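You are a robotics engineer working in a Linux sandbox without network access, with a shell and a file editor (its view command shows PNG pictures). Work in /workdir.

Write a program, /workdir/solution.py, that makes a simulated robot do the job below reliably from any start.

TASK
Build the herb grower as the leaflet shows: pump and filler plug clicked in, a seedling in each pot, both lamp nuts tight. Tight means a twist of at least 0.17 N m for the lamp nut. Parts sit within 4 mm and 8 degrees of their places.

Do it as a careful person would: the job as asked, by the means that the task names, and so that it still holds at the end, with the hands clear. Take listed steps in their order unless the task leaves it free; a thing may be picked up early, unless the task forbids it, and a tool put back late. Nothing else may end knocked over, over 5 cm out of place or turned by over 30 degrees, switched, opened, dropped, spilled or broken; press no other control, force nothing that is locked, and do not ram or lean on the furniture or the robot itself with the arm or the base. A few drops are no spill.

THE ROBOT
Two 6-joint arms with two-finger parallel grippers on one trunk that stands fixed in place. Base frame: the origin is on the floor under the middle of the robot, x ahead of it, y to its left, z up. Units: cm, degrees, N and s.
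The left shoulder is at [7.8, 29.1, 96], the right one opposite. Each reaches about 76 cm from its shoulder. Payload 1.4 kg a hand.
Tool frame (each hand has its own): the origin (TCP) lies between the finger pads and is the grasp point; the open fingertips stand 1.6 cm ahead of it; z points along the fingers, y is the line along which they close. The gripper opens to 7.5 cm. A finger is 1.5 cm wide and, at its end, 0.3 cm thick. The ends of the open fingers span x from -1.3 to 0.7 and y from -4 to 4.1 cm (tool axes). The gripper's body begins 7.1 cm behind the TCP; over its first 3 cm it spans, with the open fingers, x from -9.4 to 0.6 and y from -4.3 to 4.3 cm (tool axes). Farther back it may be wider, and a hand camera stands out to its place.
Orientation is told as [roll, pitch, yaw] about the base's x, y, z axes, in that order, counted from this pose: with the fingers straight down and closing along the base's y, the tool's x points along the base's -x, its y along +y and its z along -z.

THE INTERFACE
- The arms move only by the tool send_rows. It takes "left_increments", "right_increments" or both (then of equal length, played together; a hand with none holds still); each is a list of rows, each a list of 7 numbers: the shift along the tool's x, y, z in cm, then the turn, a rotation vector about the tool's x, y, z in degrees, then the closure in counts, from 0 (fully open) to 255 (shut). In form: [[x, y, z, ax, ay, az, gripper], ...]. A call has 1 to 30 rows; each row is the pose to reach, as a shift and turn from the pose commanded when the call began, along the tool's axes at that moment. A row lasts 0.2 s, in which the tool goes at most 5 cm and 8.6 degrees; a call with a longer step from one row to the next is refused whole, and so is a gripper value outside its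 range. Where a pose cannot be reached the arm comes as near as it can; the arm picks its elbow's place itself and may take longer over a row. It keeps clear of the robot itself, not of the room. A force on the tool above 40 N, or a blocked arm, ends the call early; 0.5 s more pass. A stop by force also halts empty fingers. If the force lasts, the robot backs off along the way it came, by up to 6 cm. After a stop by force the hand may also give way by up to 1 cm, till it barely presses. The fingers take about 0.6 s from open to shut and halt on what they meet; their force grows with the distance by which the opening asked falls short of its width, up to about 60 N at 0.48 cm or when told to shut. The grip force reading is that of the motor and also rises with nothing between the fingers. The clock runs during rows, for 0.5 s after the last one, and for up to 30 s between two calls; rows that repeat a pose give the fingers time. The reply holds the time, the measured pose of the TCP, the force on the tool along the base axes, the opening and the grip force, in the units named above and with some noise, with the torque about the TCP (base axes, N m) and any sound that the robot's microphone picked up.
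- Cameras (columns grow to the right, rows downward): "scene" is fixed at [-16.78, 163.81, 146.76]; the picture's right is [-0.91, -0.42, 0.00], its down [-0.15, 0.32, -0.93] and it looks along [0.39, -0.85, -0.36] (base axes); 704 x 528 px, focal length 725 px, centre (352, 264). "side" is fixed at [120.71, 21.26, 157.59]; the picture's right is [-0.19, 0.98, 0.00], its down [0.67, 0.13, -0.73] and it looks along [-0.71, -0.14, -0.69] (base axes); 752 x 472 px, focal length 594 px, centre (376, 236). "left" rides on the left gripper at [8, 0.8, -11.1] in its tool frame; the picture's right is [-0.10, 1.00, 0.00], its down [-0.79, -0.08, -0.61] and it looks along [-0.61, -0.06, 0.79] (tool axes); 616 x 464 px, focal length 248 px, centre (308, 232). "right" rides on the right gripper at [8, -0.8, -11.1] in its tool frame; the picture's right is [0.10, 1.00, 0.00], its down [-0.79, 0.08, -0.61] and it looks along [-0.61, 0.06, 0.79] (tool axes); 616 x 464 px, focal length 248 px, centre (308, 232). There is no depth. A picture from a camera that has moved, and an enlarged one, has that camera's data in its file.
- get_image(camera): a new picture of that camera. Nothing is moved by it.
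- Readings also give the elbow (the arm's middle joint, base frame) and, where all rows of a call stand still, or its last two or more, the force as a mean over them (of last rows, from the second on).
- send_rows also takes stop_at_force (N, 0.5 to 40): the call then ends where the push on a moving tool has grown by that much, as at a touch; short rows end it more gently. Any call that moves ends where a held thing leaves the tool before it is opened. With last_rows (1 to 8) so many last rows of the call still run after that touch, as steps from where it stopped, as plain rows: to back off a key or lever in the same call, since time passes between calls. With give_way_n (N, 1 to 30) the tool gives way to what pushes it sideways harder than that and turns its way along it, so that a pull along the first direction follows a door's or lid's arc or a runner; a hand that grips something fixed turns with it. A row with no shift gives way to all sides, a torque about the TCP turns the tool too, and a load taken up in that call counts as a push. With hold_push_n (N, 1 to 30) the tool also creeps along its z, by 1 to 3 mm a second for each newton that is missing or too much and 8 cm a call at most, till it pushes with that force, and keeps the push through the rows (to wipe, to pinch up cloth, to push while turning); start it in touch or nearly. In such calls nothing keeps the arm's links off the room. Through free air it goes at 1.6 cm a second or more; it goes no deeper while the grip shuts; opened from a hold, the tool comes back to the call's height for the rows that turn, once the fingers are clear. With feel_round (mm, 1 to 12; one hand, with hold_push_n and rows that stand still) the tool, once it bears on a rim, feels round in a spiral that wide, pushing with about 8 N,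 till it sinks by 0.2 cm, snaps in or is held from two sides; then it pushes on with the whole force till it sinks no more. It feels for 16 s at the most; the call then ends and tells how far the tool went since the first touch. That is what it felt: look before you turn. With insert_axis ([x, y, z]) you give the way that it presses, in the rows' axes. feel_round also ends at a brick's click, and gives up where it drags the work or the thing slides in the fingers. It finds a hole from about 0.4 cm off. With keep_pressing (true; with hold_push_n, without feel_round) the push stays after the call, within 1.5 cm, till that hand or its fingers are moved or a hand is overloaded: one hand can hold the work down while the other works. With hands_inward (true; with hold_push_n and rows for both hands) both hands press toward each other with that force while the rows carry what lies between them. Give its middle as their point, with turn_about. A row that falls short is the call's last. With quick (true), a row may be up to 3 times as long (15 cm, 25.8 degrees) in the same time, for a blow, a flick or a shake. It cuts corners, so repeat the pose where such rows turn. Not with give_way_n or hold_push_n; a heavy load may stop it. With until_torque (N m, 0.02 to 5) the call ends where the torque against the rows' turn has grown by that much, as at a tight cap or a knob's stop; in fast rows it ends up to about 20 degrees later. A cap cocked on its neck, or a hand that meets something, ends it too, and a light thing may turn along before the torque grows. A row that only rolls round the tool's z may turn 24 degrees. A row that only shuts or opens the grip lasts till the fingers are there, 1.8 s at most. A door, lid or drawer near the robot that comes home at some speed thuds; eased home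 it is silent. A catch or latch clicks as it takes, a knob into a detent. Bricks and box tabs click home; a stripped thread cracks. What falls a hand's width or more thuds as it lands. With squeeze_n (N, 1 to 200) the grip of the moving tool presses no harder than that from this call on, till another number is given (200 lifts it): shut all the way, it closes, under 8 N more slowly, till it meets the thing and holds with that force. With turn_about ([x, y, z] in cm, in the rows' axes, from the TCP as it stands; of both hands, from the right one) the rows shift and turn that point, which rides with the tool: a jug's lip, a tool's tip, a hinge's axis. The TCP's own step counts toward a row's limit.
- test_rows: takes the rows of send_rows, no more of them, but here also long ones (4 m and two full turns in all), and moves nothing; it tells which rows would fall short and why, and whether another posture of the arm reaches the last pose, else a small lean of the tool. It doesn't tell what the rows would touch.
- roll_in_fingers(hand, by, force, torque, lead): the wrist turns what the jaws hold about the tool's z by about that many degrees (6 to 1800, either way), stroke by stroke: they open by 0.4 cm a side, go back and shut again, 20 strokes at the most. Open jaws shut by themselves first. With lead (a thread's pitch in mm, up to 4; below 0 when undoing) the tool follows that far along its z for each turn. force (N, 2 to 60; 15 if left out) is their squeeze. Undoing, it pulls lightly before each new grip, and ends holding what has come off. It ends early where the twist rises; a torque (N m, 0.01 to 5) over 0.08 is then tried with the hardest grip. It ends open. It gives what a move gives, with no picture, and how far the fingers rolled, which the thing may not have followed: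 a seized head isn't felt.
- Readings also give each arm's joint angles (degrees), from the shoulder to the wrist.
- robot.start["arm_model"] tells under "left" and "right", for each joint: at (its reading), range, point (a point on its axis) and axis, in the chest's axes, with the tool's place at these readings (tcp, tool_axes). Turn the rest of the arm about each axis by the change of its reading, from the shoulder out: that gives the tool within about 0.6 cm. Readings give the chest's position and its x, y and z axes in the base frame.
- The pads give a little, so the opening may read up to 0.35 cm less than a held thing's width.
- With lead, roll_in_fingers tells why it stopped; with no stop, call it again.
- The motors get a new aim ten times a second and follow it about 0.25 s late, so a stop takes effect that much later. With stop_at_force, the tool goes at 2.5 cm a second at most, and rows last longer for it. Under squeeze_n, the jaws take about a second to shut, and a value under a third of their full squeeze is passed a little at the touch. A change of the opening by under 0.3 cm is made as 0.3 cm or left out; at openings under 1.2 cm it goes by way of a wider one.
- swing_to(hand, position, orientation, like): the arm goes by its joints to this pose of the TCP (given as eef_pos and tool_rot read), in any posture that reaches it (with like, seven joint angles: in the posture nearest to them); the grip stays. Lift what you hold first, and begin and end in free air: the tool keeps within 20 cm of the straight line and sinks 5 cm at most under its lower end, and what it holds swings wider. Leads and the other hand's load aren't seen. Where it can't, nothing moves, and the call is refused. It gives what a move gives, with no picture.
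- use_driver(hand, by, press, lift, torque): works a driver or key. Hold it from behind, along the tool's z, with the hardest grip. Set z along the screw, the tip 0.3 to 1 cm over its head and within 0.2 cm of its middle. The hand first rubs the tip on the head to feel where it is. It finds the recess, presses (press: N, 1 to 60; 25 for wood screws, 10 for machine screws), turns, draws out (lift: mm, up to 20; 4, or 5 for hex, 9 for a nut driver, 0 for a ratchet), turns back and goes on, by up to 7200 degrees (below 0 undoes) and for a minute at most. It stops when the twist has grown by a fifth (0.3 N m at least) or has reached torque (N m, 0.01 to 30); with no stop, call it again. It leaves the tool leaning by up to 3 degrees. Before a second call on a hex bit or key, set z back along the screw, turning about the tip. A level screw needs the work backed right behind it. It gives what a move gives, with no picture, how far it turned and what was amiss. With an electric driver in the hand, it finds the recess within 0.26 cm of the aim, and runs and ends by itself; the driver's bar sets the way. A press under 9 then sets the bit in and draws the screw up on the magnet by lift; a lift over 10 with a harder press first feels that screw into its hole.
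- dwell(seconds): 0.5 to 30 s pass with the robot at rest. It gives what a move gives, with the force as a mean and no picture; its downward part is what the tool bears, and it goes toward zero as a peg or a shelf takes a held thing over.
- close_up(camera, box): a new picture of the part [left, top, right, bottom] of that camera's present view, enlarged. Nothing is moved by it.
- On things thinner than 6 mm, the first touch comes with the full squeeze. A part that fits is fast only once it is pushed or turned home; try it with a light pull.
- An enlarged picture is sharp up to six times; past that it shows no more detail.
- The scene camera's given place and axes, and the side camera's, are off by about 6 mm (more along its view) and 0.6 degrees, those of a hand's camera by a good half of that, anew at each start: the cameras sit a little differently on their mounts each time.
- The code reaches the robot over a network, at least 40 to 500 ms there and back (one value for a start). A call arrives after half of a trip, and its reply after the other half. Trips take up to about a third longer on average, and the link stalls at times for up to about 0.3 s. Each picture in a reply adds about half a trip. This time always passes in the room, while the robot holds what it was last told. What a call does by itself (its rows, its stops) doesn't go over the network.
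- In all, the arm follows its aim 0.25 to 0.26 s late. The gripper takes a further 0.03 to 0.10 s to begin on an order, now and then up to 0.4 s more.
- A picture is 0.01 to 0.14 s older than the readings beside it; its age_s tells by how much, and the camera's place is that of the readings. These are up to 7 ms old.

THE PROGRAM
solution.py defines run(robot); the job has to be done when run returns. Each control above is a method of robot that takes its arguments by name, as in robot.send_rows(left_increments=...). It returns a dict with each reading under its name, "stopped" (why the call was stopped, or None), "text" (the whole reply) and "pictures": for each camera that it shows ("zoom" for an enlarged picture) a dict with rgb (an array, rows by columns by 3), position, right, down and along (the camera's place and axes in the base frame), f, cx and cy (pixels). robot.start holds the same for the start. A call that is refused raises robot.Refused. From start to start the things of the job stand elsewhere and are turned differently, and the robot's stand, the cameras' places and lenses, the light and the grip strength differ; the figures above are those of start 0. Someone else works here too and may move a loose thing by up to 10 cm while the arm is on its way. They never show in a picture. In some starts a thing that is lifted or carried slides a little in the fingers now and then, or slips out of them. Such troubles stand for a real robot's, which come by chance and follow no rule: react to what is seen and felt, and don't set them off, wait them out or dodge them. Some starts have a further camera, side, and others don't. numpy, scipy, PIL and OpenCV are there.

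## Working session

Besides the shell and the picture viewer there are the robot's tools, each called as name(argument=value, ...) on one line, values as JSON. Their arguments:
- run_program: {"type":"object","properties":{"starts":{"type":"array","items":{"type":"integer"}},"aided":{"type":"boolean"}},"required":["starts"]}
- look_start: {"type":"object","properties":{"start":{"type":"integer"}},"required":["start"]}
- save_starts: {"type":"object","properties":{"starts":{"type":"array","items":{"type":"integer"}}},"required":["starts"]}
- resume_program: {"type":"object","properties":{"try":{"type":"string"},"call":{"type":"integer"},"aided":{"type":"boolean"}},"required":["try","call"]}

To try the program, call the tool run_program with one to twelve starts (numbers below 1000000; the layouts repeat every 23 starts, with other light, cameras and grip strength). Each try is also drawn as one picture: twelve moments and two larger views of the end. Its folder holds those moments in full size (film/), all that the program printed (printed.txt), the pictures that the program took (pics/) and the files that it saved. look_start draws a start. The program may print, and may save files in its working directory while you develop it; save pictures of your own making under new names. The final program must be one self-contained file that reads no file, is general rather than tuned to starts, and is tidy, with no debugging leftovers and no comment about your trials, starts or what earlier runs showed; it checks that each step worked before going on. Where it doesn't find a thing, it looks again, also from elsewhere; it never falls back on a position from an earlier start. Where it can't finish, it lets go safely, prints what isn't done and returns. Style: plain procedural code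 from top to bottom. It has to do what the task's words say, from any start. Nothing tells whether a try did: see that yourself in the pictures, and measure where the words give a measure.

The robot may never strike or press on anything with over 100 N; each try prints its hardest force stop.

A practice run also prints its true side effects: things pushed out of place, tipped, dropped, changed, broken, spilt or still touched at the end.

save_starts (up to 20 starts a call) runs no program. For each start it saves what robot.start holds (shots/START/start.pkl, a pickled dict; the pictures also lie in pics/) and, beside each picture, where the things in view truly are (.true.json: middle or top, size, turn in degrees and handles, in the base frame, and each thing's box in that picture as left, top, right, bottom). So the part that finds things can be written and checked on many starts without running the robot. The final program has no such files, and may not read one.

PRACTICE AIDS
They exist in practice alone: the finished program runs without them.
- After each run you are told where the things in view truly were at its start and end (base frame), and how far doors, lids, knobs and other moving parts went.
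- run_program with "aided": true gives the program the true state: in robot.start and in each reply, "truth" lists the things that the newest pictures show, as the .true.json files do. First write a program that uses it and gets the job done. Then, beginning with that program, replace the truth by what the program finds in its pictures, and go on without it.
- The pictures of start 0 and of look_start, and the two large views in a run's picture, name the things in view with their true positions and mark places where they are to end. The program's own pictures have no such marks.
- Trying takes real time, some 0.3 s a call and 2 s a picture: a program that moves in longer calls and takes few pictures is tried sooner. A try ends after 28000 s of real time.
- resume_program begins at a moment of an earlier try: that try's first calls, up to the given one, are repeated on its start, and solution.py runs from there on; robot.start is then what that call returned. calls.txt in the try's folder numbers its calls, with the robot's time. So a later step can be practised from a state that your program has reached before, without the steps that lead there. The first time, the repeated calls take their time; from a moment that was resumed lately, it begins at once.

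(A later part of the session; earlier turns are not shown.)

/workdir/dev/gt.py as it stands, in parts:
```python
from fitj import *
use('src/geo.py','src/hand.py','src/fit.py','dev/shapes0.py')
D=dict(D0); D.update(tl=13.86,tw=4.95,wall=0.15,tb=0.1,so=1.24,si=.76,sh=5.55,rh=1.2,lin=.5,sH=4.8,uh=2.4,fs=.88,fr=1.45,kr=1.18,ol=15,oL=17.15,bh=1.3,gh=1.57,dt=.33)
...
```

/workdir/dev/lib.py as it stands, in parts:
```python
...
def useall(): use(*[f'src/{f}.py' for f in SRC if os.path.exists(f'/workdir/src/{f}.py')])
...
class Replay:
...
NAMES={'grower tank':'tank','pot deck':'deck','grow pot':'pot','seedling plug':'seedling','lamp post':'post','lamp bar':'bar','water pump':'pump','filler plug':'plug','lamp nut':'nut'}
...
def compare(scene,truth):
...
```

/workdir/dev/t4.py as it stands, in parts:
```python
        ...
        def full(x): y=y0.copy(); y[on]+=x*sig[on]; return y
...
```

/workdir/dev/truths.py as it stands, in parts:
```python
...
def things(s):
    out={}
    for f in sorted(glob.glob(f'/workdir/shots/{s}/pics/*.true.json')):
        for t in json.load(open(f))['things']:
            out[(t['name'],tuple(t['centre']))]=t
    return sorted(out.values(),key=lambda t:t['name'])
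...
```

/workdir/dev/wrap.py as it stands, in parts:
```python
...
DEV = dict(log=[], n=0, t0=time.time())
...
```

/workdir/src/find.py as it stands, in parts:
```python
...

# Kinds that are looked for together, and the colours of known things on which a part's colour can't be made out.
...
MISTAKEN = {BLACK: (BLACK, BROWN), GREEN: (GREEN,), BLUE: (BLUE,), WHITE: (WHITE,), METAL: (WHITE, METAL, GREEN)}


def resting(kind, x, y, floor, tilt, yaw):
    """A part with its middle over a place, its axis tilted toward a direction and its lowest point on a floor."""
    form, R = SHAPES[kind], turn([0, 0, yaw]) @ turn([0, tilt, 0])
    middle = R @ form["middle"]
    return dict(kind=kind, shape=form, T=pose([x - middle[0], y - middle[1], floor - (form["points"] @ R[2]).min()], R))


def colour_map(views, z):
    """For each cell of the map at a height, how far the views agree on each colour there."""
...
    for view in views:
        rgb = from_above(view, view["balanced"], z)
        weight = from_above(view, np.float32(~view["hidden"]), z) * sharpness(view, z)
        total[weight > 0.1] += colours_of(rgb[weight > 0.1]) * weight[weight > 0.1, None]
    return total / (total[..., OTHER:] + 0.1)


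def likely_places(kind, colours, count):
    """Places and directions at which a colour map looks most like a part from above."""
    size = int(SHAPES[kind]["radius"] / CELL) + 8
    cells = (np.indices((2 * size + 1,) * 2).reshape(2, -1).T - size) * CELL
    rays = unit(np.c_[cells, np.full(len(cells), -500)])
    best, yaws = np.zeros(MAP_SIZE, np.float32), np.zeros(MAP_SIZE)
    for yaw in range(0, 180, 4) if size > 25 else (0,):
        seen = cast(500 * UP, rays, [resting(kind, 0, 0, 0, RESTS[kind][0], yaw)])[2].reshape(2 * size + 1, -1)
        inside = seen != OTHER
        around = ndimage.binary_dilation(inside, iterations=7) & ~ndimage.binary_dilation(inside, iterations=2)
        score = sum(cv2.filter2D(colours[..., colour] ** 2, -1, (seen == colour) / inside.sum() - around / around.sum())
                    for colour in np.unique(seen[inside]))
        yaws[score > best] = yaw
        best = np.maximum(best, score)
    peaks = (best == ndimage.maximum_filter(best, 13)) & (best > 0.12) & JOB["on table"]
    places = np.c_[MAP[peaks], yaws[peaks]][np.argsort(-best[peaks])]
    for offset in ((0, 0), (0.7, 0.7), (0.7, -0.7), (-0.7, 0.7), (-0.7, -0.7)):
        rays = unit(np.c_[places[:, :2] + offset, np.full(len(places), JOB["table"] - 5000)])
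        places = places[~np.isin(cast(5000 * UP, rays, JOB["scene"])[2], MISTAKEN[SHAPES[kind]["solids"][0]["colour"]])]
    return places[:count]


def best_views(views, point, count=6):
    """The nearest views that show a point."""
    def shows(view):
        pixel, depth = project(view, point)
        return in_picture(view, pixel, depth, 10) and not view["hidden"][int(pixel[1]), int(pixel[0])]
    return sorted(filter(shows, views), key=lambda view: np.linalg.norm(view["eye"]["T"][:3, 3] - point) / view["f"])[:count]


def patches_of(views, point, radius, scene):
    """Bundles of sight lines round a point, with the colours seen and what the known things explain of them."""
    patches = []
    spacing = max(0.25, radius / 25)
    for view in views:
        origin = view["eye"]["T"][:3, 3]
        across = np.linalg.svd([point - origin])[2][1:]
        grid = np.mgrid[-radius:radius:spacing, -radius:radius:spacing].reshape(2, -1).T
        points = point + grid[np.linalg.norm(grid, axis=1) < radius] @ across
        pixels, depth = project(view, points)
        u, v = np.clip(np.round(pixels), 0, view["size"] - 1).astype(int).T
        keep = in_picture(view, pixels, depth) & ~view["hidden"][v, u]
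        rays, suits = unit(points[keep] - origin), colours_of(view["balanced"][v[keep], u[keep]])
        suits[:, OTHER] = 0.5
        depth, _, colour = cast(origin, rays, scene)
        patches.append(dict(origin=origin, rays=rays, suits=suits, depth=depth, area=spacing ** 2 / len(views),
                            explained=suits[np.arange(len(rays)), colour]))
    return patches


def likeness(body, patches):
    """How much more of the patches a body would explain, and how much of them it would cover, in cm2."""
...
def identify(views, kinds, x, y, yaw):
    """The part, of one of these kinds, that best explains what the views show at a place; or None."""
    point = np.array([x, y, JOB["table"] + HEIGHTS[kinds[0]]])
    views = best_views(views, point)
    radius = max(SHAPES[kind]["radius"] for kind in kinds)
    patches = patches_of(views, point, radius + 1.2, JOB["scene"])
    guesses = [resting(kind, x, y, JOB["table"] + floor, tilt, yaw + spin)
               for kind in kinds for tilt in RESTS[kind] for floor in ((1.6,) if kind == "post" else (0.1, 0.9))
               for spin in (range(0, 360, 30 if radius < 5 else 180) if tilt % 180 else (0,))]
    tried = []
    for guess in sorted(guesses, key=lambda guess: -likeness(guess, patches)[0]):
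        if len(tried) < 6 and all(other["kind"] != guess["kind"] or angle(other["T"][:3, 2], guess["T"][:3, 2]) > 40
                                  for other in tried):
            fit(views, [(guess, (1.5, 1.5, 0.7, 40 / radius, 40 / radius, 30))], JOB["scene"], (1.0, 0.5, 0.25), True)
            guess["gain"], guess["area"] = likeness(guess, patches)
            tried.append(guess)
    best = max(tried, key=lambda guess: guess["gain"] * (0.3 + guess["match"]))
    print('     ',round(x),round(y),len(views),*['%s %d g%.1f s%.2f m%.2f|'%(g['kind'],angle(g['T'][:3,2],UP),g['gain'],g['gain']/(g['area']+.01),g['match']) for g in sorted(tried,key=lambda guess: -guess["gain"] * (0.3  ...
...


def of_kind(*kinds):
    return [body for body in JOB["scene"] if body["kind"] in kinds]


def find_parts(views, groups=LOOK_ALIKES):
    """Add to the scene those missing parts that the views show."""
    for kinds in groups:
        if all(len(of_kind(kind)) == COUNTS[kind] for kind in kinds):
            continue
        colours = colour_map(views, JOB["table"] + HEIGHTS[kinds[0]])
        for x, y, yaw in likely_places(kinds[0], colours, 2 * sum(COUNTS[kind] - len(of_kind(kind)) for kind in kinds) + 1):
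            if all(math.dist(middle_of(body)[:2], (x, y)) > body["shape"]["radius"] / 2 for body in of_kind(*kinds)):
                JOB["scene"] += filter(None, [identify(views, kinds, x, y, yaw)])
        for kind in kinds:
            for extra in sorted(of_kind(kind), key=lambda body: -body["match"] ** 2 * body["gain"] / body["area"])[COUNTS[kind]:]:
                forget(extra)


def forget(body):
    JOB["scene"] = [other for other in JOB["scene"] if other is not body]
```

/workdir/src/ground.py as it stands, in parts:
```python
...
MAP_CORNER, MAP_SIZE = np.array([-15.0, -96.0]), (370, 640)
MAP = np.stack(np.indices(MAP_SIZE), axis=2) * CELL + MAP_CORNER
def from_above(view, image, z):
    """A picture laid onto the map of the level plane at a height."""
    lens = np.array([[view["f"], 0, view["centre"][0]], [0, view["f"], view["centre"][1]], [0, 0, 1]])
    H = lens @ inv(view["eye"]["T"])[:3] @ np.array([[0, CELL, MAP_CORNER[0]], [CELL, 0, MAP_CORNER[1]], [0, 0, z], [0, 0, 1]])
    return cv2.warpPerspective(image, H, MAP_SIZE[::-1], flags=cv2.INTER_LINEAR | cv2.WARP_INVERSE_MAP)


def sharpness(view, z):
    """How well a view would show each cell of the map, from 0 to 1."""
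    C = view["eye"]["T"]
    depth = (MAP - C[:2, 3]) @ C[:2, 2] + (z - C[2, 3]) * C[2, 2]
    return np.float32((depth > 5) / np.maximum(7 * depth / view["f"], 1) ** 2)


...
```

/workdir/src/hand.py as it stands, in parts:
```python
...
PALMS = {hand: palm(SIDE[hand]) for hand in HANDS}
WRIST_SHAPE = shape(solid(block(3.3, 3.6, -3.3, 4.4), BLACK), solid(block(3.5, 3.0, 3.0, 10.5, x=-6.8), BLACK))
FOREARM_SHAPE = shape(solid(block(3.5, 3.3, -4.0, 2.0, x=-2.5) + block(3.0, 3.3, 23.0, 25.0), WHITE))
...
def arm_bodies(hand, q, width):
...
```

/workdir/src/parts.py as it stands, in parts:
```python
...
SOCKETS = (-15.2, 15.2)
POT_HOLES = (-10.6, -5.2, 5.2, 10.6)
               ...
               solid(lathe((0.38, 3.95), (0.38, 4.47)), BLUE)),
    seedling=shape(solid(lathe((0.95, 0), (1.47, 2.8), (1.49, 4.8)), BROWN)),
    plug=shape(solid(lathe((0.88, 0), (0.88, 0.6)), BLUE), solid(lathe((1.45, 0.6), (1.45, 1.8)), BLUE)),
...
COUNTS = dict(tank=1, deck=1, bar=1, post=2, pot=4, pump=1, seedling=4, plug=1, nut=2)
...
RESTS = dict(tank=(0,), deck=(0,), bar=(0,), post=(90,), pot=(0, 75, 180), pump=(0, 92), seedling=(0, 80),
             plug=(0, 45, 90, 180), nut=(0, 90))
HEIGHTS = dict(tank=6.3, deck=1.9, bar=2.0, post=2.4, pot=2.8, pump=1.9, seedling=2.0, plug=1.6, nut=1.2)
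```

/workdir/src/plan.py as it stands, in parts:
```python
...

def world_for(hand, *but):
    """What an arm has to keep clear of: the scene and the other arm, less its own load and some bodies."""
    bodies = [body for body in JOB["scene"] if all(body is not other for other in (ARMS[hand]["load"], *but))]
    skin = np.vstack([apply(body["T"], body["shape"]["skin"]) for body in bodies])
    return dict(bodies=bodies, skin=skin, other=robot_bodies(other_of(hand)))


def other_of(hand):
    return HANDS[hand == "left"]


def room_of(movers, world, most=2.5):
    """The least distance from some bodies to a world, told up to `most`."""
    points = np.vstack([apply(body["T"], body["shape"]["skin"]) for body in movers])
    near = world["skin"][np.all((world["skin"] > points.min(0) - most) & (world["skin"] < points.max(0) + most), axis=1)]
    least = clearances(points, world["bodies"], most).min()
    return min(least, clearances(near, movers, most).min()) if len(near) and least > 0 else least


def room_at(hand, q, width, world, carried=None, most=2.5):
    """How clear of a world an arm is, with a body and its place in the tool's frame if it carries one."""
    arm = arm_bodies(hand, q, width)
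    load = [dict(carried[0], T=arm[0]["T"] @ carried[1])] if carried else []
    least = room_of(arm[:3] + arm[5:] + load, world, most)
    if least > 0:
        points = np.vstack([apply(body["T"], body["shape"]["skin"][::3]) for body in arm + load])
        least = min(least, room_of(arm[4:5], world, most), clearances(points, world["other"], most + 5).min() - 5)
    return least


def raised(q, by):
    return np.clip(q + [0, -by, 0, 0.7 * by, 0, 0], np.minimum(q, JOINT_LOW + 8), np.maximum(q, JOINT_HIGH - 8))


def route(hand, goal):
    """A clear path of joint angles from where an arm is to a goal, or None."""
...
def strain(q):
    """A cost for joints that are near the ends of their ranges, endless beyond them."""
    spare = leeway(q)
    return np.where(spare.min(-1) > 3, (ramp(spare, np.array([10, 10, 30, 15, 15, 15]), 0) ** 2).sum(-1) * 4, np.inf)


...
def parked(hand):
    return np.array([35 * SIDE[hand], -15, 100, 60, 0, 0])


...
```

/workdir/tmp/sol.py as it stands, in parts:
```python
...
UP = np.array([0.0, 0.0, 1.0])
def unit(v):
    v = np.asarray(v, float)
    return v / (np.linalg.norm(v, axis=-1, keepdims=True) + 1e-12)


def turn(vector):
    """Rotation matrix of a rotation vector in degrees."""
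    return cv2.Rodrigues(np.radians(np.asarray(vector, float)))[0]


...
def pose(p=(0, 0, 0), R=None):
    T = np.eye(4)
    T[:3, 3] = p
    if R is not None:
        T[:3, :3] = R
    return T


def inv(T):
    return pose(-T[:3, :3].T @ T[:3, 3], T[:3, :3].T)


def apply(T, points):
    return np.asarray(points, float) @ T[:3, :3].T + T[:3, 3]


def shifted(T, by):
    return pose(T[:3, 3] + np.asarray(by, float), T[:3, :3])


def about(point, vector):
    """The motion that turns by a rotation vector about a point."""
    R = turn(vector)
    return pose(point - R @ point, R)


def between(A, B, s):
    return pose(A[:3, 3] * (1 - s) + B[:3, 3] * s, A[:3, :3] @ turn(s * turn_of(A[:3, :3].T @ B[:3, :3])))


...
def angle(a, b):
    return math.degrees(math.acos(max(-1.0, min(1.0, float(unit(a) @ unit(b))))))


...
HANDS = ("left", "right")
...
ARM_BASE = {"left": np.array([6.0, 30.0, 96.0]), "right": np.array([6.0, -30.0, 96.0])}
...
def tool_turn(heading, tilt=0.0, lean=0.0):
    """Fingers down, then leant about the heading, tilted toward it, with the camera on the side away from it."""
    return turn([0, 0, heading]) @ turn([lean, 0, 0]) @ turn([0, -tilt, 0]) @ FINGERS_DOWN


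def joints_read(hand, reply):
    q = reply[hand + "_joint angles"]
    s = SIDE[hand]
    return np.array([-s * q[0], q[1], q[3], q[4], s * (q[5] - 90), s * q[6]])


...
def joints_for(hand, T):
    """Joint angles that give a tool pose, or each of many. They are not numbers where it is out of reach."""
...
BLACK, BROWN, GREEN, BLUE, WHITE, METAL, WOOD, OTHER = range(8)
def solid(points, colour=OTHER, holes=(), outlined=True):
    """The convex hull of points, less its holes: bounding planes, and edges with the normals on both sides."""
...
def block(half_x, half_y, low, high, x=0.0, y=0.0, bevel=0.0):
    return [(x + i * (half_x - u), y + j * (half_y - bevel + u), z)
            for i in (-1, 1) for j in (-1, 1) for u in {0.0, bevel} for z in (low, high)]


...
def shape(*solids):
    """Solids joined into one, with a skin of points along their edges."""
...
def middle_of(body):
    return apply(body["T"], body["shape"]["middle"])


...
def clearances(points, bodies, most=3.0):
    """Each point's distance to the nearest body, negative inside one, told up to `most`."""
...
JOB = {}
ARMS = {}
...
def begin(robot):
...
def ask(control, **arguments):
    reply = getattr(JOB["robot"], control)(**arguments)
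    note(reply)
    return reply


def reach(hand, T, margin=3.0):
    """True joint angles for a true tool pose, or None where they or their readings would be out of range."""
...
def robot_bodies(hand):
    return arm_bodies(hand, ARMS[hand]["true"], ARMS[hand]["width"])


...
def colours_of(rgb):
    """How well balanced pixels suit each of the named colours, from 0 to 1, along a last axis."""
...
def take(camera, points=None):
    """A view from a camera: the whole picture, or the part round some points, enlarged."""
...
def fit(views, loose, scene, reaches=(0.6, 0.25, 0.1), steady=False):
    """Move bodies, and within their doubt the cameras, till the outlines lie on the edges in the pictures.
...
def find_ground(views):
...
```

```bash
cd /workdir && python - <<'E'
s=open('src/find.py').read()
a=s.index('def colour_map'); b=s.index('def likely_places')
s=s[:a]+'''def colour_map(views, z, known):
    """For each cell of the map at a height, how far the views agree on each colour there, leaving out known solids."""
    total = np.zeros((*MAP_SIZE, OTHER + 1), np.float32)
    for view in views:
        shown = np.float32(~view["hidden"])
        for pixels, depth in (project(view, points) for points in known):
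            if depth.min() > 1:
                cv2.fillConvexPoly(shown, cv2.convexHull(np.int32(np.round(pixels))), 0)
        rgb, weight = from_above(view, view["balanced"], z), from_above(view, cv2.erode(shown, None), z) * sharpness(view, z)
        total[weight > 0.1] += colours_of(rgb[weight > 0.1]) * weight[weight > 0.1, None]
    return total / (total[..., OTHER:] + 0.2)


'''+s[b:]
a=s.index('    places = np.c_'); b=s.index('def best_views')
s=s[:a]+'''    return np.c_[MAP[peaks], yaws[peaks]][np.argsort(-best[peaks])]


'''+s[b:]
s=s.replace('def likely_places(kind, colours, count):','def likely_places(kind, colours):')
a=s.index('# Kinds that are'); b=s.index('def resting')
s=s[:a]+'''LOOK_ALIKES = (("tank",), ("deck",), ("bar",), ("plug",), ("nut",), ("pot", "pump", "seedling"), ("post",))


'''+s[b:]
s=s.replace('''            fit(views, [(guess,''','''            for step in (1.0, 1.0, 0.5):
                guess["T"] = max((shifted(guess["T"], step * np.array(way)) for way in NUDGES),
                                 key=lambda T: likeness(dict(guess, T=T), patches)[0])
            fit(views, [(guess,''').replace('len(tried) < 6','len(tried) < 5').replace('radius + 1.2','radius + 2')
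s=s.replace('''("post",))
''','''("post",))
NUDGES = ((0, 0, 0), (1, 0, 0), (-1, 0, 0), (0, 1, 0), (0, -1, 0))
''',1)
s=s.replace('spacing = max(0.25, radius / 25)','spacing = max(0.3, radius / 25)')
a=s.index('def find_parts'); b=s.index('def forget')
s=s[:a]+'''def missing(kinds):
    return [kind for kind in kinds for _ in range(COUNTS[kind] - len(of_kind(kind)))]


def find_parts(views):
    """Add to the scene those missing parts that the views show, the plainest first."""
    for kinds, least in itertools.product(LOOK_ALIKES, (0.72, 0.6, 0.45)):
        if not missing(kinds):
            continue
        known = [apply(body["T"], part["points"]) for body in of_kind(*COUNTS, "trunk", "board") for part in body["shape"]["solids"]]
        places = likely_places(kinds[0], colour_map(views, JOB["table"] + HEIGHTS[kinds[0]], known))
        for x, y, yaw in places[:len(missing(kinds)) + 3]:
            body = missing(kinds) and identify(views, sorted(set(missing(kinds))), x, y, yaw)
            if body and body["match"] > least and body["gain"] > 0.3 + 0.3 * body["area"]:
                JOB["scene"].append(body)


'''+s[b:]
s=s.replace('''    return best if best["gain"] > 0.1 + 0.12 * best["area"] and best["match"] > 0.45 else None
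''','''    return max(tried, key=lambda guess: guess["gain"] * (0.3 + guess["match"]))
''').replace('''    best = max(tried, key=lambda guess: guess["gain"] * (0.3 + guess["match"]))
''','').replace('at a place; or None.','at a place.')
open('src/find.py','w').write(s)
s=open('src/plan.py').read()
a=s.index('def room_at'); b=s.index('def raised')
s=s[:a]+'''def room_at(hand, q, width, world, carried=None, most=2.5):
    """How clear of a world an arm is, with a body and its place in the tool's frame if it carries one.

    The fingers, whose shape and place are known best, may come 0.4 cm nearer than the rest."""
    arm = arm_bodies(hand, q, width)
    load = [dict(carried[0], T=arm[0]["T"] @ carried[1])] if carried else []
    least = most
    for movers, grace in ((arm[:1] + load, 0), (arm[1:3], 0.4), (arm[5:], -0.5), (arm[4:5], -0.5)):
        least = min(least, room_of(movers, world, least - grace) + grace)
        if least < 0.4:
            return least
    points = np.vstack([apply(body["T"], body["shape"]["skin"][::3]) for body in arm + load])
    return clearances(points, world["other"], least + 5).min() - 5


'''+s[b:]
s+='''

# ---------------------------------------------------------------- choosing grasps and the way to a seat

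# For each part: its width where it is gripped, the squeeze, the turn about its axis that changes nothing, the depth to
# which it goes into its seat, and the grips: place along its length, height of the fingertips on it and a cost.
WIDTHS = dict(pump=2.78, deck=2.98, plug=2.9, pot=4.58, seedling=2.98, post=1.38, bar=3.8, nut=2.36)
SQUEEZES = dict(pump=200, deck=200, plug=200, pot=10, seedling=5, post=200, bar=200, nut=200)
SYMMETRY = dict(pump=15, deck=180, plug=15, pot=15, seedling=15, post=90, bar=180, nut=15)
DEPTHS = dict(pump=0.8, deck=0.7, plug=0.6, pot=3.2, seedling=4.0, post=3.55, bar=2.2, nut=0.9)
GRIPS = dict(pump=((0, 1.15, 0),), deck=((0, 1.3, 0),), plug=((0, 0.8, 0),), pot=((0, 3.1, 0),), seedling=((0, 3.5, 0),),
             post=((0, 12.5, 0), (0, 10, 0), (0, 7, 1), (0, 3.5, 2)), nut=((0, 0.2, 0),),
             bar=tuple((x, 0.2, x * x / 12) for x in (0, -3, 3, -6, 6, -9, 9, -13, 13)))
FALLS = dict(pot=0.3, seedling=0.7)
PAD = 0.9
TIP = np.array([(-0.7, 0, 0.65), (0.4, 0, 0.65), (0.7, 0, -0.1), (-1.25, 0, -0.1)])


def grasps_of(kind):
    """Tool poses in a part's frame that hold it, and their costs."""
    headings = range(0, 180, 15) if kind == "deck" else (0,)
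    tilts = range(-120, 121, 5) if len(RESTS[kind]) > 1 or kind == "post" else range(-60, 61, 5)
    grasps = [(pose([x, 0, tips - (TIP @ R[2]).min()], R) @ pose([0, 0, -PAD]), cost + (tilt / 50) ** 2)
              for (x, tips, cost), heading, tilt in itertools.product(GRIPS[kind], headings, tilts)
              for R in [tool_turn(heading, tilt)]]
    return np.array([G for G, _ in grasps]), np.array([cost for _, cost in grasps])


def spins_of(kind):
    return np.array([pose(R=turn([0, 0, a])) for a in range(0, 360, SYMMETRY[kind])])


def over(hand, T, rise):
    """The tool pose from which to come down on a pose: straight above it, or drawn in where that is out of reach."""
    inward = unit((ARM_BASE[hand] - T[:3, 3]) * [1, 1, 0])
    poses = (shifted(T, rise * (UP + slant * inward)) for slant in (0, 0.15, 0.3))
    return next((above for above in poses if reach(hand, above) is not None), None)


def crowding(hand, T, rise, width, world):
    """A cost for how near the hand comes to things on its way down to a pose; endless where it can't get there."""
    above = over(hand, T, rise)
    rooms = []
    for share in (0, 1, 0.15, 0.35, 0.55, 0.78):
        q = None if above is None else reach(hand, between(T, above, share), 2)
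        rooms.append(0 if q is None else room_at(hand, q, width, world, most=1.3))
        if rooms[-1] < 0.5:
            return np.inf
    return 6 * (1.3 - min(rooms[1:])) + 2 * (1.3 - rooms[0])


def free_rests(body, count=150):
    """Poses in which a part could be put down for a while, well clear of all else and of the mat's edge."""
    kind, mat = body["kind"], of_kind("mat")[0]
    others = [other for other in JOB["scene"] if other is not body and other["kind"] not in ("table", "mat")]
    chance, rests = np.random.default_rng(len(JOB["scene"]) + int(JOB["reply"]["time"])), []
    tilts = [tilt for tilt in RESTS[kind] if tilt not in (45, 180)]
    for _ in range(60 * count):
        x, y, _ = apply(mat["T"], chance.uniform(-1, 1, 3) * [42, 16, 0])
        rest = resting(kind, x, y, JOB["mat"], chance.choice(tilts + tilts[-1:]), chance.uniform(0, 360))
        points = apply(rest["T"], body["shape"]["skin"])
        if np.all(np.abs(apply(inv(mat["T"]), points)[:, :2]) < [41, 15]) and clearances(points, others, 1.6).min() > 1.5:
            rests.append(rest["T"])
            if len(rests) == count:
                break
    return rests


def plan_moves(body, seat, rests):
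    """The cheapest way to get a part to its seat, by way of any of the rests, as (hand, tool pose, next rest) for the
    first move, with the cost of them all. The next rest is None if it goes straight there. Gives None if there is no way."""
    kind = body["kind"]
    grasps, costs = grasps_of(kind)
    stations = np.array([body["T"], shifted(seat, FALLS.get(kind, 0) * UP)] + rests)
    tools = stations[:, None, None] @ spins_of(kind) @ grasps[:, None]
    lowest = np.min([tools[..., 2, :] @ np.r_[corner, 1] for corner in PALM_CORNERS], axis=0)
    table = np.stack([strain(joints_for(hand, tools)) for hand in HANDS], 1)
    table += np.where(lowest > JOB["table"] + 0.5, costs[:, None], np.inf)[:, None]
    checked, best = np.zeros(table.shape, bool), table.min(3).reshape(len(stations), -1)
    worlds = {}
    for _ in range(4000):
        totals, trail = np.r_[0, np.full(len(stations) - 1, np.inf)], []
        for _ in range(4):
            holding = totals[:, None] + best
            arriving = holding.min(0) + best + 12
            totals = arriving.min(1)
            trail.append((totals[1], holding.argmin(0), arriving.argmin(1)))
        moves = int(np.argmin([total for total, _, _ in trail]))
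        if np.isinf(trail[moves][0]):
            return None
        used, station = [], 1
        for _, sources, holds in trail[moves::-1]:
            used += [(station, holds[station]), (sources[holds[station]], holds[station])]
            station = used[-1][0]
        entries = [(n, *divmod(hold, len(grasps))) for n, hold in used]
        entries = [(*entry, table[entry].argmin()) for entry in entries]
        doubtful = sorted(entry for entry in entries if not checked[entry])
        if not doubtful:
            print('   plan',kind,round(trail[moves][0],1),checked.sum(),*['\\n      %s %s %s tilt %d th %d c%.1f %s'%(HANDS[e[1]][0],e[0],stations[e[0]][:3,3],angle(stations[e[0]][:3,2],UP),np.degrees(np.arctan2(-grasps[e[2]][2,0],-grasps[e[2]][2,2])),table[e],joints_for(HANDS[e[1]],tools[e]).round()) for e in entries[::-1]])  # DEV
            return HANDS[entries[-1][1]], tools[entries[-1]], stations[entries[-2][0]] if moves else None, trail[moves][0]
        n, h, k, _ = entry = doubtful[0]
        if (n, h) not in worlds:
            worlds[n, h] = world_with(HANDS[h], body, stations[n])
        table[entry] += crowding(HANDS[h], tools[entry], rise_of(kind, n == 1), WIDTHS[kind] + (0.8 if n == 1 else 1.5), worlds[n, h])
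        checked[entry], best[n, h * len(grasps) + k] = True, table[n, h, k].min()
    return None


def rise_of(kind, seated):
    return (6.5 if kind == "pump" else DEPTHS[kind] + 2) if seated else 5


def world_with(hand, body, T):
    """The world as it would be with a part elsewhere and the other arm parked."""
    bodies = [dict(other, T=T) if other is body else other for other in JOB["scene"]]
    return world_of(bodies, arm_bodies(other_of(hand), parked(other_of(hand)), 7.5))
'''
s=s.replace('''def world_for(hand, *but):''','''def world_of(bodies, other_arm):
    return dict(bodies=bodies, skin=np.vstack([apply(body["T"], body["shape"]["skin"]) for body in bodies]), other=other_arm)


def world_for(hand, *but):''').replace('''    skin = np.vstack([apply(body["T"], body["shape"]["skin"]) for body in bodies])
    return dict(bodies=bodies, skin=skin, other=robot_bodies(other_of(hand)))
''','''    return world_of(bodies, robot_bodies(other_of(hand)))
''')
open('src/plan.py','w').write(s)
s=open('src/hand.py').read()
s=s.replace('WRIST_SHAPE =','PALM_CORNERS = [(x, y, -6.3) for x in (-9.45, 0.85) for y in (-4.3, 4.3)] + [(9.1, 0, -10.6), (10.6, 0, -12.5)]\nWRIST_SHAPE =',1)
open('src/hand.py','w').write(s)
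s=open('src/parts.py').read()
s=s.replace('''(1.49, 4.8)), BROWN)),''','''(1.49, 4.8)), BROWN), solid(block(0.1, 0.1, 4.8, 6.7), GREEN, (), False)),''')
open('src/parts.py','w').write(s)
E
cat > dev/t16.py <<'E'
# offline: re-run detection on a logged run, save scene
from lib import *
useall()
def views_of(run):
    R=Replay(run); begin(R); V=[]
    while R.i<len(R.log) and len(V)<44:
        n,k,r=R.log[R.i]
        if n=='send_rows':
            old={h:ARMS[h]['q'] for h in HANDS}
            for h in HANDS: ARMS[h]['way']=np.clip(ARMS[h]['way']+(joints_read(h,r)-old[h])/0.4,-1,1)
            ask('send_rows',**k)
        else: V.append(take(k['camera']))
    return R,[v for v in V if v['camera'] in HANDS]
if __name__=='__main__':
  for run in sys.argv[1:]:
    R,V=views_of('runs/'+run); find_ground(V); t=time.time(); find_parts(V); print('start',run,round(time.time()-t),missing(COUNTS)); compare(JOB['scene'],R.start['truth'])
E
cat > dev/t17.py <<'E'
# offline: plan whole job on truth layouts
from lib import *
useall()
def truth_scene(s,rng):
    st=pickle.load(open(f'shots/{s}/start.pkl','rb'))
    class R: start=st
    begin(R); things={}
    for f in glob.glob(f'shots/{s}/pics/*.true.json'):
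        for t in json.load(open(f))['things']: things[t['name'],tuple(t['centre'])]=t
    tk=[t for t in things.values() if t['name']=='grower tank'][0]; F=pose(tk['centre'][:2]+[0],turn([0,0,tk['yaw']]))
    JOB.update(table=74,mat=74.9,square=F[:3,:3])
    def slab(k,hx,hy,lo,hi,x,y): JOB['scene'].append(dict(kind=k,shape=shape(solid(block(hx,hy,lo,hi),WOOD)),T=F@pose([x,y,0])))
    slab('table',60,35,71,74,0,14); slab('mat',42,16,72,74.9,0,3); slab('rack',11.2,2.3,74,76.4,29.4,-6.4); slab('stick',5.6,.45,74,75.7,30.6,2.6); slab('stick',5.6,.45,74,75.7,30.6,12.2)
    JOB['scene'].append(dict(kind='board',shape=shape(solid([(x,20+h*.577+d,74+h) for x in(-23,23) for h in (0,30) for d in (0,13)],WHITE)),T=F))
    for t in things.values():
        k=NAMES.get(t['name'])
        if not k: continue
        yaw=t['yaw'] if k in('tank','deck','bar') else t['yaw']+90 if k=='post' else rng.uniform(0,360)
        tilt=t['tilt'] if t['tilt']>50 else 0
        loc=apply(inv(F),t['centre']); floor=74.9 if abs(loc[0])<42.8 and abs(loc[1]-3)<16.8 else 74
        JOB['scene'].append(resting(k,*t['centre'][:2],75.7 if k=='post' else floor,tilt,yaw))
if __name__=='__main__':
  import io,contextlib
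  for s in sys.argv[2:]:
    truth_scene(s,np.random.default_rng(int(s))); tank=of_kind('tank')[0]['T']; out=[]
    for kind,x,z in [('pump',0,.4),('deck',0,5.3),('plug',0,7.77)]+[('pot',x,3.15) for x in POT_HOLES[::-1]]+[('seedling',x,3.45) for x in POT_HOLES]+[('post',x,2) for x in SOCKETS]+[('bar',0,16.95)]+[('nut',x,18.23) for x in SOCKETS]:
        L=sorted([b for b in of_kind(kind) if not b.get('done')],key=lambda b:apply(inv(tank),middle_of(b))[1])
        if not L: continue
        b=L[0]; seat=tank@pose([x,0,z]); t=time.time(); f=io.StringIO()
        with contextlib.redirect_stdout(f):
            p=plan_moves(b,seat,[])
            if not p or p[3]>26: p=plan_moves(b,seat,free_rests(b))
        if sys.argv[1]=='v': print(f.getvalue(),end='')
        out.append('%s %s(%.0fs)'%(kind[:4],'NONE' if not p else '%s%.0f'%(p[0][0],p[3]),time.time()-t)); b.update(T=seat,done=True)
    print(s,*out,flush=True)
E
export OMP_NUM_THREADS=1; (python dev/t16.py 013_start12 | tail -22 | cut -c1-130 > tmp/a.txt &  python dev/t17.py v 0 > tmp/b.txt; wait); cat tmp/a.txt tmp/b.txt
```

```text
      56 -36 6 seedling 0 g10.2 s0.79 m0.70| seedling 106 g10.5 s0.85 m0.52| seedling 69 g9.0 s0.75 m0.35|
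      64 -43 6 seedling 80 g9.4 s0.75 m0.99| seedling 90 g7.4 s0.58 m0.59| seedling 97 g7.3 s0.57 m0.57|
      48 55 6 pump 80 g6.5 s0.69 m0.57| seedling 89 g4.5 s0.42 m0.70| pump 108 g4.7 s0.48 m0.26|
      36 -23 6 seedling 0 g7.1 s0.64 m0.93| pump 5 g4.1 s0.39 m0.50| seedling 87 g2.2 s0.15 m0.24|
      64 43 6 pump 88 g-4.2 s-0.70 m0.13| pump 90 g-3.5 s-0.65 m0.25| pump 4 g-3.9 s-0.69 m0.28|
      64 44 6 pump 92 g-5.2 s-0.74 m0.14| pump 7 g-4.2 s-0.70 m0.26| pump 96 g-5.1 s-0.74 m0.18|
      64 44 6 pump 6 g-4.3 s-0.69 m0.22| pump 89 g-4.5 s-0.72 m0.32| pump 85 g-4.4 s-0.66 m0.34|
      64 44 6 pump 5 g-3.5 s-0.65 m0.20| pump 94 g-4.8 s-0.72 m0.21| pump 90 g-4.6 s-0.75 m0.31|
      56 -36 6 seedling 0 g9.7 s0.75 m0.71| seedling 106 g10.4 s0.85 m0.52| seedling 85 g10.3 s0.79 m0.26|
      48 55 6 pump 80 g6.5 s0.69 m0.57| seedling 88 g4.5 s0.42 m0.71| pump 108 g4.8 s0.49 m0.28|
      64 43 6 pump 92 g-3.4 s-0.64 m0.24| pump 88 g-4.1 s-0.69 m0.14| pump 4 g-3.9 s-0.69 m0.28|
      64 44 6 pump 94 g-4.5 s-0.71 m0.20| pump 7 g-4.2 s-0.70 m0.26| pump 96 g-5.2 s-0.74 m0.17|
      64 44 6 pump 3 g-3.6 s-0.67 m0.22| pump 94 g-4.8 s-0.72 m0.21| pump 89 g-4.7 s-0.73 m0.27|
      64 44 6 pump 5 g-4.3 s-0.69 m0.22| pump 89 g-4.5 s-0.72 m0.33| pump 85 g-4.7 s-0.68 m0.33|
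      56 -38 6 seedling 77 g7.2 s0.79 m0.84| pump 80 g4.4 s0.57 m0.54| seedling 92 g5.1 s0.63 m0.39|
      48 55 6 pump 92 g7.4 s0.77 m0.93| pump 80 g6.7 s0.71 m0.57| pump 109 g4.9 s0.51 m0.26|
      72 -4 6 post 89 g0.0 s0.00 m0.61| post 94 g0.0 s0.00 m0.79|
      61 -23 6 post 90 g13.8 s0.63 m0.79| post 89 g13.3 s0.61 m0.65|
      72 14 6 post 85 g0.1 s0.00 m0.64| post 91 g0.0 s0.00 m0.65|
      72 20 6 post 85 g0.0 s0.00 m0.58| post 92 g0.0 s0.00 m0.64|
      61 -29 6 post 90 g15.1 s0.65 m0.76| post 89 g14.2 s0.60 m0.70|
start 013_start12 29 []Traceback (most recent call last):
  File "/workdir/dev/t17.py", line 31, in <module>
    p=plan_moves(b,seat,[])
  File "src/plan.py", line 235, in plan_moves
    table[entry] += crowding(HANDS[h], tools[entry], rise_of(kind, n == 1), WIDTHS[kind] + (0.8 if n == 1 else 1.5), worlds[n, h])
                                       ~~~~~^^^^^^^
IndexError: index 9 is out of bounds for axis 3 with size 4
```

```bash
cd /workdir && python - <<'E'
s=open('src/plan.py').read()
s=s.replace('''    table = np.stack([strain(joints_for(hand, tools)) for hand in HANDS], 1)
''','''    table = np.stack([strain(joints_for(hand, tools)) for hand in HANDS], 1)
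    tools = np.broadcast_to(tools[:, None], (*table.shape, 4, 4))
''')
open('src/plan.py','w').write(s)
s=open('src/find.py').read()
s=s.replace('''            if depth.min() > 1:
                cv2.fillConvexPoly(shown, cv2.convexHull(np.int32(np.round(pixels))), 0)''','''            if depth.max() > 1:
                cv2.fillConvexPoly(shown, cv2.convexHull(np.int32(np.round(pixels[depth > 1]))), 0)''')
s=s.replace('''known = [apply(body["T"], part["points"]) for body in of_kind(*COUNTS, "trunk", "board") for part in body["shape"]["solids"]]''','''known = [apply(body["T"], body["shape"]["skin"]) for body in of_kind(*COUNTS, "board")]''')
s=s.replace('''            for step in (1.0, 1.0, 0.5):
                guess["T"] = max((shifted(guess["T"], step * np.array(way)) for way in NUDGES),
                                 key=lambda T: likeness(dict(guess, T=T), patches)[0])
''','''            for step in (1.0, 1.0, 0.7, 0.5, 0.3):
                nudged = [shifted(about(middle_of(guess), c * 40 / radius * UP) @ guess["T"], [a, b, 0]) for a, b, c in step * NUDGES]
                guess["T"] = max(nudged, key=lambda T: likeness(dict(guess, T=T), patches)[0])
''').replace('NUDGES = ((0, 0, 0), (1, 0, 0), (-1, 0, 0), (0, 1, 0), (0, -1, 0))','NUDGES = np.vstack([np.zeros(3), np.eye(3), -np.eye(3)])').replace('(1.0, 0.5, 0.25), True','(1.0, 0.7, 0.4, 0.25), True')
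open('src/find.py','w').write(s)
E
export OMP_NUM_THREADS=1; (python dev/t16.py 013_start12 | tail -16 | cut -c1-130 > tmp/a.txt &  python dev/t17.py v 0 > tmp/b.txt; wait); cat tmp/a.txt tmp/b.txt
```

```text
      49 -41 6 nut 1 g3.1 s0.65 m0.98| nut 79 g3.0 s0.77 m0.68| nut 79 g3.1 s0.77 m0.66|
      53 -13 6 nut 1 g3.9 s0.88 m0.98| nut 98 g3.3 s0.95 m0.66| nut 98 g3.4 s0.95 m0.63|
      56 32 6 pot 0 g17.1 s0.89 m0.96| pot 87 g12.6 s0.69 m0.29| pot 79 g12.2 s0.65 m0.26|
      42 19 6 pot 0 g17.7 s0.92 m0.98| pot 93 g14.5 s0.75 m0.32| pot 63 g13.3 s0.67 m0.33|
      54 42 6 pot 0 g16.8 s0.88 m0.95| pot 44 g13.0 s0.70 m0.43| pot 86 g11.4 s0.62 m0.27|
      54 49 6 pot 0 g16.2 s0.85 m0.98| pot 43 g12.1 s0.65 m0.46| pot 161 g11.9 s0.66 m0.37|
      56 -36 6 seedling 79 g10.3 s0.82 m0.76| seedling 0 g10.2 s0.78 m0.70| seedling 84 g9.8 s0.72 m0.32|
      64 -43 6 seedling 80 g9.3 s0.74 m0.99| seedling 80 g9.3 s0.74 m0.99| seedling 104 g7.6 s0.59 m0.64|
      48 55 6 pump 81 g6.5 s0.69 m0.58| pump 81 g6.5 s0.69 m0.55| seedling 88 g4.5 s0.42 m0.75|
      36 -23 6 seedling 0 g7.2 s0.65 m0.92| pump 5 g4.1 s0.38 m0.50| seedling 86 g2.5 s0.18 m0.30|
      48 55 6 pump 81 g6.5 s0.69 m0.56| pump 81 g6.5 s0.68 m0.55| seedling 88 g4.5 s0.42 m0.75|
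      56 -34 6 seedling 0 g6.5 s0.52 m0.94| seedling 62 g4.2 s0.42 m0.41| seedling 78 g3.8 s0.33 m0.45|
      48 55 6 pump 92 g7.4 s0.78 m0.92| pump 80 g6.7 s0.71 m0.57| pump 81 g6.7 s0.71 m0.56|
      61 -23 6 post 90 g13.9 s0.63 m0.80| post 89 g13.1 s0.59 m0.72|
      61 -29 6 post 90 g15.0 s0.64 m0.78| post 89 g14.2 s0.60 m0.70|
start 013_start12 45 []
   plan pump 33.1 3577 
      l 0 [50.25 52.1  76.38] tilt 91 th -40 c2.0 [ 30.  37. 126. -34. -12.  -9.] 
      l 99 [41.43 -2.35 74.9 ] tilt 0 th -40 c1.8 [-60.  56.  87.  32.  40. -99.] 
      l 99 [41.43 -2.35 74.9 ] tilt 0 th 5 c1.2 [-44.  63.  55.  58.  -2. -23.] 
      l 1 [52.  12.5 75.3] tilt 0 th 5 c4.1 [-24.  59.  61.  60.  -5. -96.]
   plan deck 19.2 89 
      l 0 [64.5 39.5 74.9] tilt 0 th 29 c2.5 [ 7. 68. 47. 37. 11. 20.] 
      l 1 [52.  12.5 80.2] tilt 0 th 29 c4.6 [-26.  44.  80.  39.  24.  52.]
   plan plug 17.4 479 
      l 0 [37.  44.8 74. ] tilt 0 th 5 c1.3 [ 24.  36. 109.  30.  -1. -17.] 
      l 1 [52.   12.5  82.67] tilt 0 th 5 c4.1 [-18.  56.  51.  73.   5.  93.]
   plan pot 17.7 609 
      l 0 [42.2 14.3 74.9] tilt 0 th 20 c1.3 [-24.  30. 111.  20.   6.  17.] 
      l 1 [52.    1.9  78.35] tilt 0 th 20 c4.5 [-31.  59.  51.  51.  -5. -13.]
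   plan pot 18.3 180 
      l 0 [43.65 59.77 75.41] tilt 75 th -20 c1.5 [ 33.  35. 136. -45.  13.   9.] 
      l 1 [52.    7.3  78.35] tilt 0 th -20 c4.8 [-15.  52.  69.  53. -19. 106.]
   plan pot 17.4 561 
      l 0 [43.6 36.9 74.9] tilt 0 th 0 c1.1 [16. 40. 94. 46.  0. 52.] 
      l 1 [52.   17.7  78.35] tilt 0 th 0 c4.3 [-11.  60.  49.  71.   0.  56.]
   plan pot 17.5 479 
      l 0 [54.  43.  74.9] tilt 0 th 10 c1.2 [16. 61. 55. 58.  7. 43.] 
      l 1 [52.   23.1  78.35] tilt 0 th 10 c4.3 [ -9.  49.  68.  55.  -6. -35.]
   plan seedling 19.2 100 
      l 0 [ 37.6 -27.7  74. ] tilt 0 th 45 c2.1 [-61.  70.  48.  17.  -0.  -0.] 
      l 1 [52.   23.1  79.05] tilt 0 th 45 c5.1 [ -0.  28. 111.   6. -30. -35.]
   plan seedling 18.8 209 
      l 0 [ 41.  -22.   74.9] tilt 0 th 40 c1.8 [-59.  66.  51.  25.  13.  16.] 
      l 1 [52.   17.7  79.05] tilt 0 th 40 c5.0 [-24.  39.  87.  37.  37.  63.]
   plan seedling 18.4 324 
      r 0 [ 46.2 -14.8  74.9] tilt 0 th 29 c1.5 [ 27.  36. 100.  31. -27. -63.] 
      r 1 [52.    7.3  79.05] tilt 0 th 29 c4.8 [38. 62. 44. 44.  3.  6.]
   plan seedling 18.5 113 
      r 0 [ 66.8 -31.1  74. ] tilt 0 th 35 c1.7 [-4. 67. 48. 33. 15. 22.] 
      r 1 [52.    1.9  79.05] tilt 0 th 35 c4.8 [33. 47. 74. 24.  7. 10.]
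   plan nut 24.6 31 
      l 0 [ 57.6 -10.5  74.9] tilt 0 th 45 c7.5 [-43.  82.  27.  32.  25.  28.] 
      l 1 [52.   27.7  93.13] tilt 0 th 45 c5.2 [  6.  20.  95.  33. -33. -41.]
0 pump l33(81s) deck l19(3s) plug l17(12s) pot l18(17s) pot l18(2s) pot l17(17s) pot l17(8s) seed l19(4s) seed l19(4s) seed r18(6s) seed r19(2s) post NONE(1s) post NONE(1s) bar NONE(2s) nut l25(0s)
```

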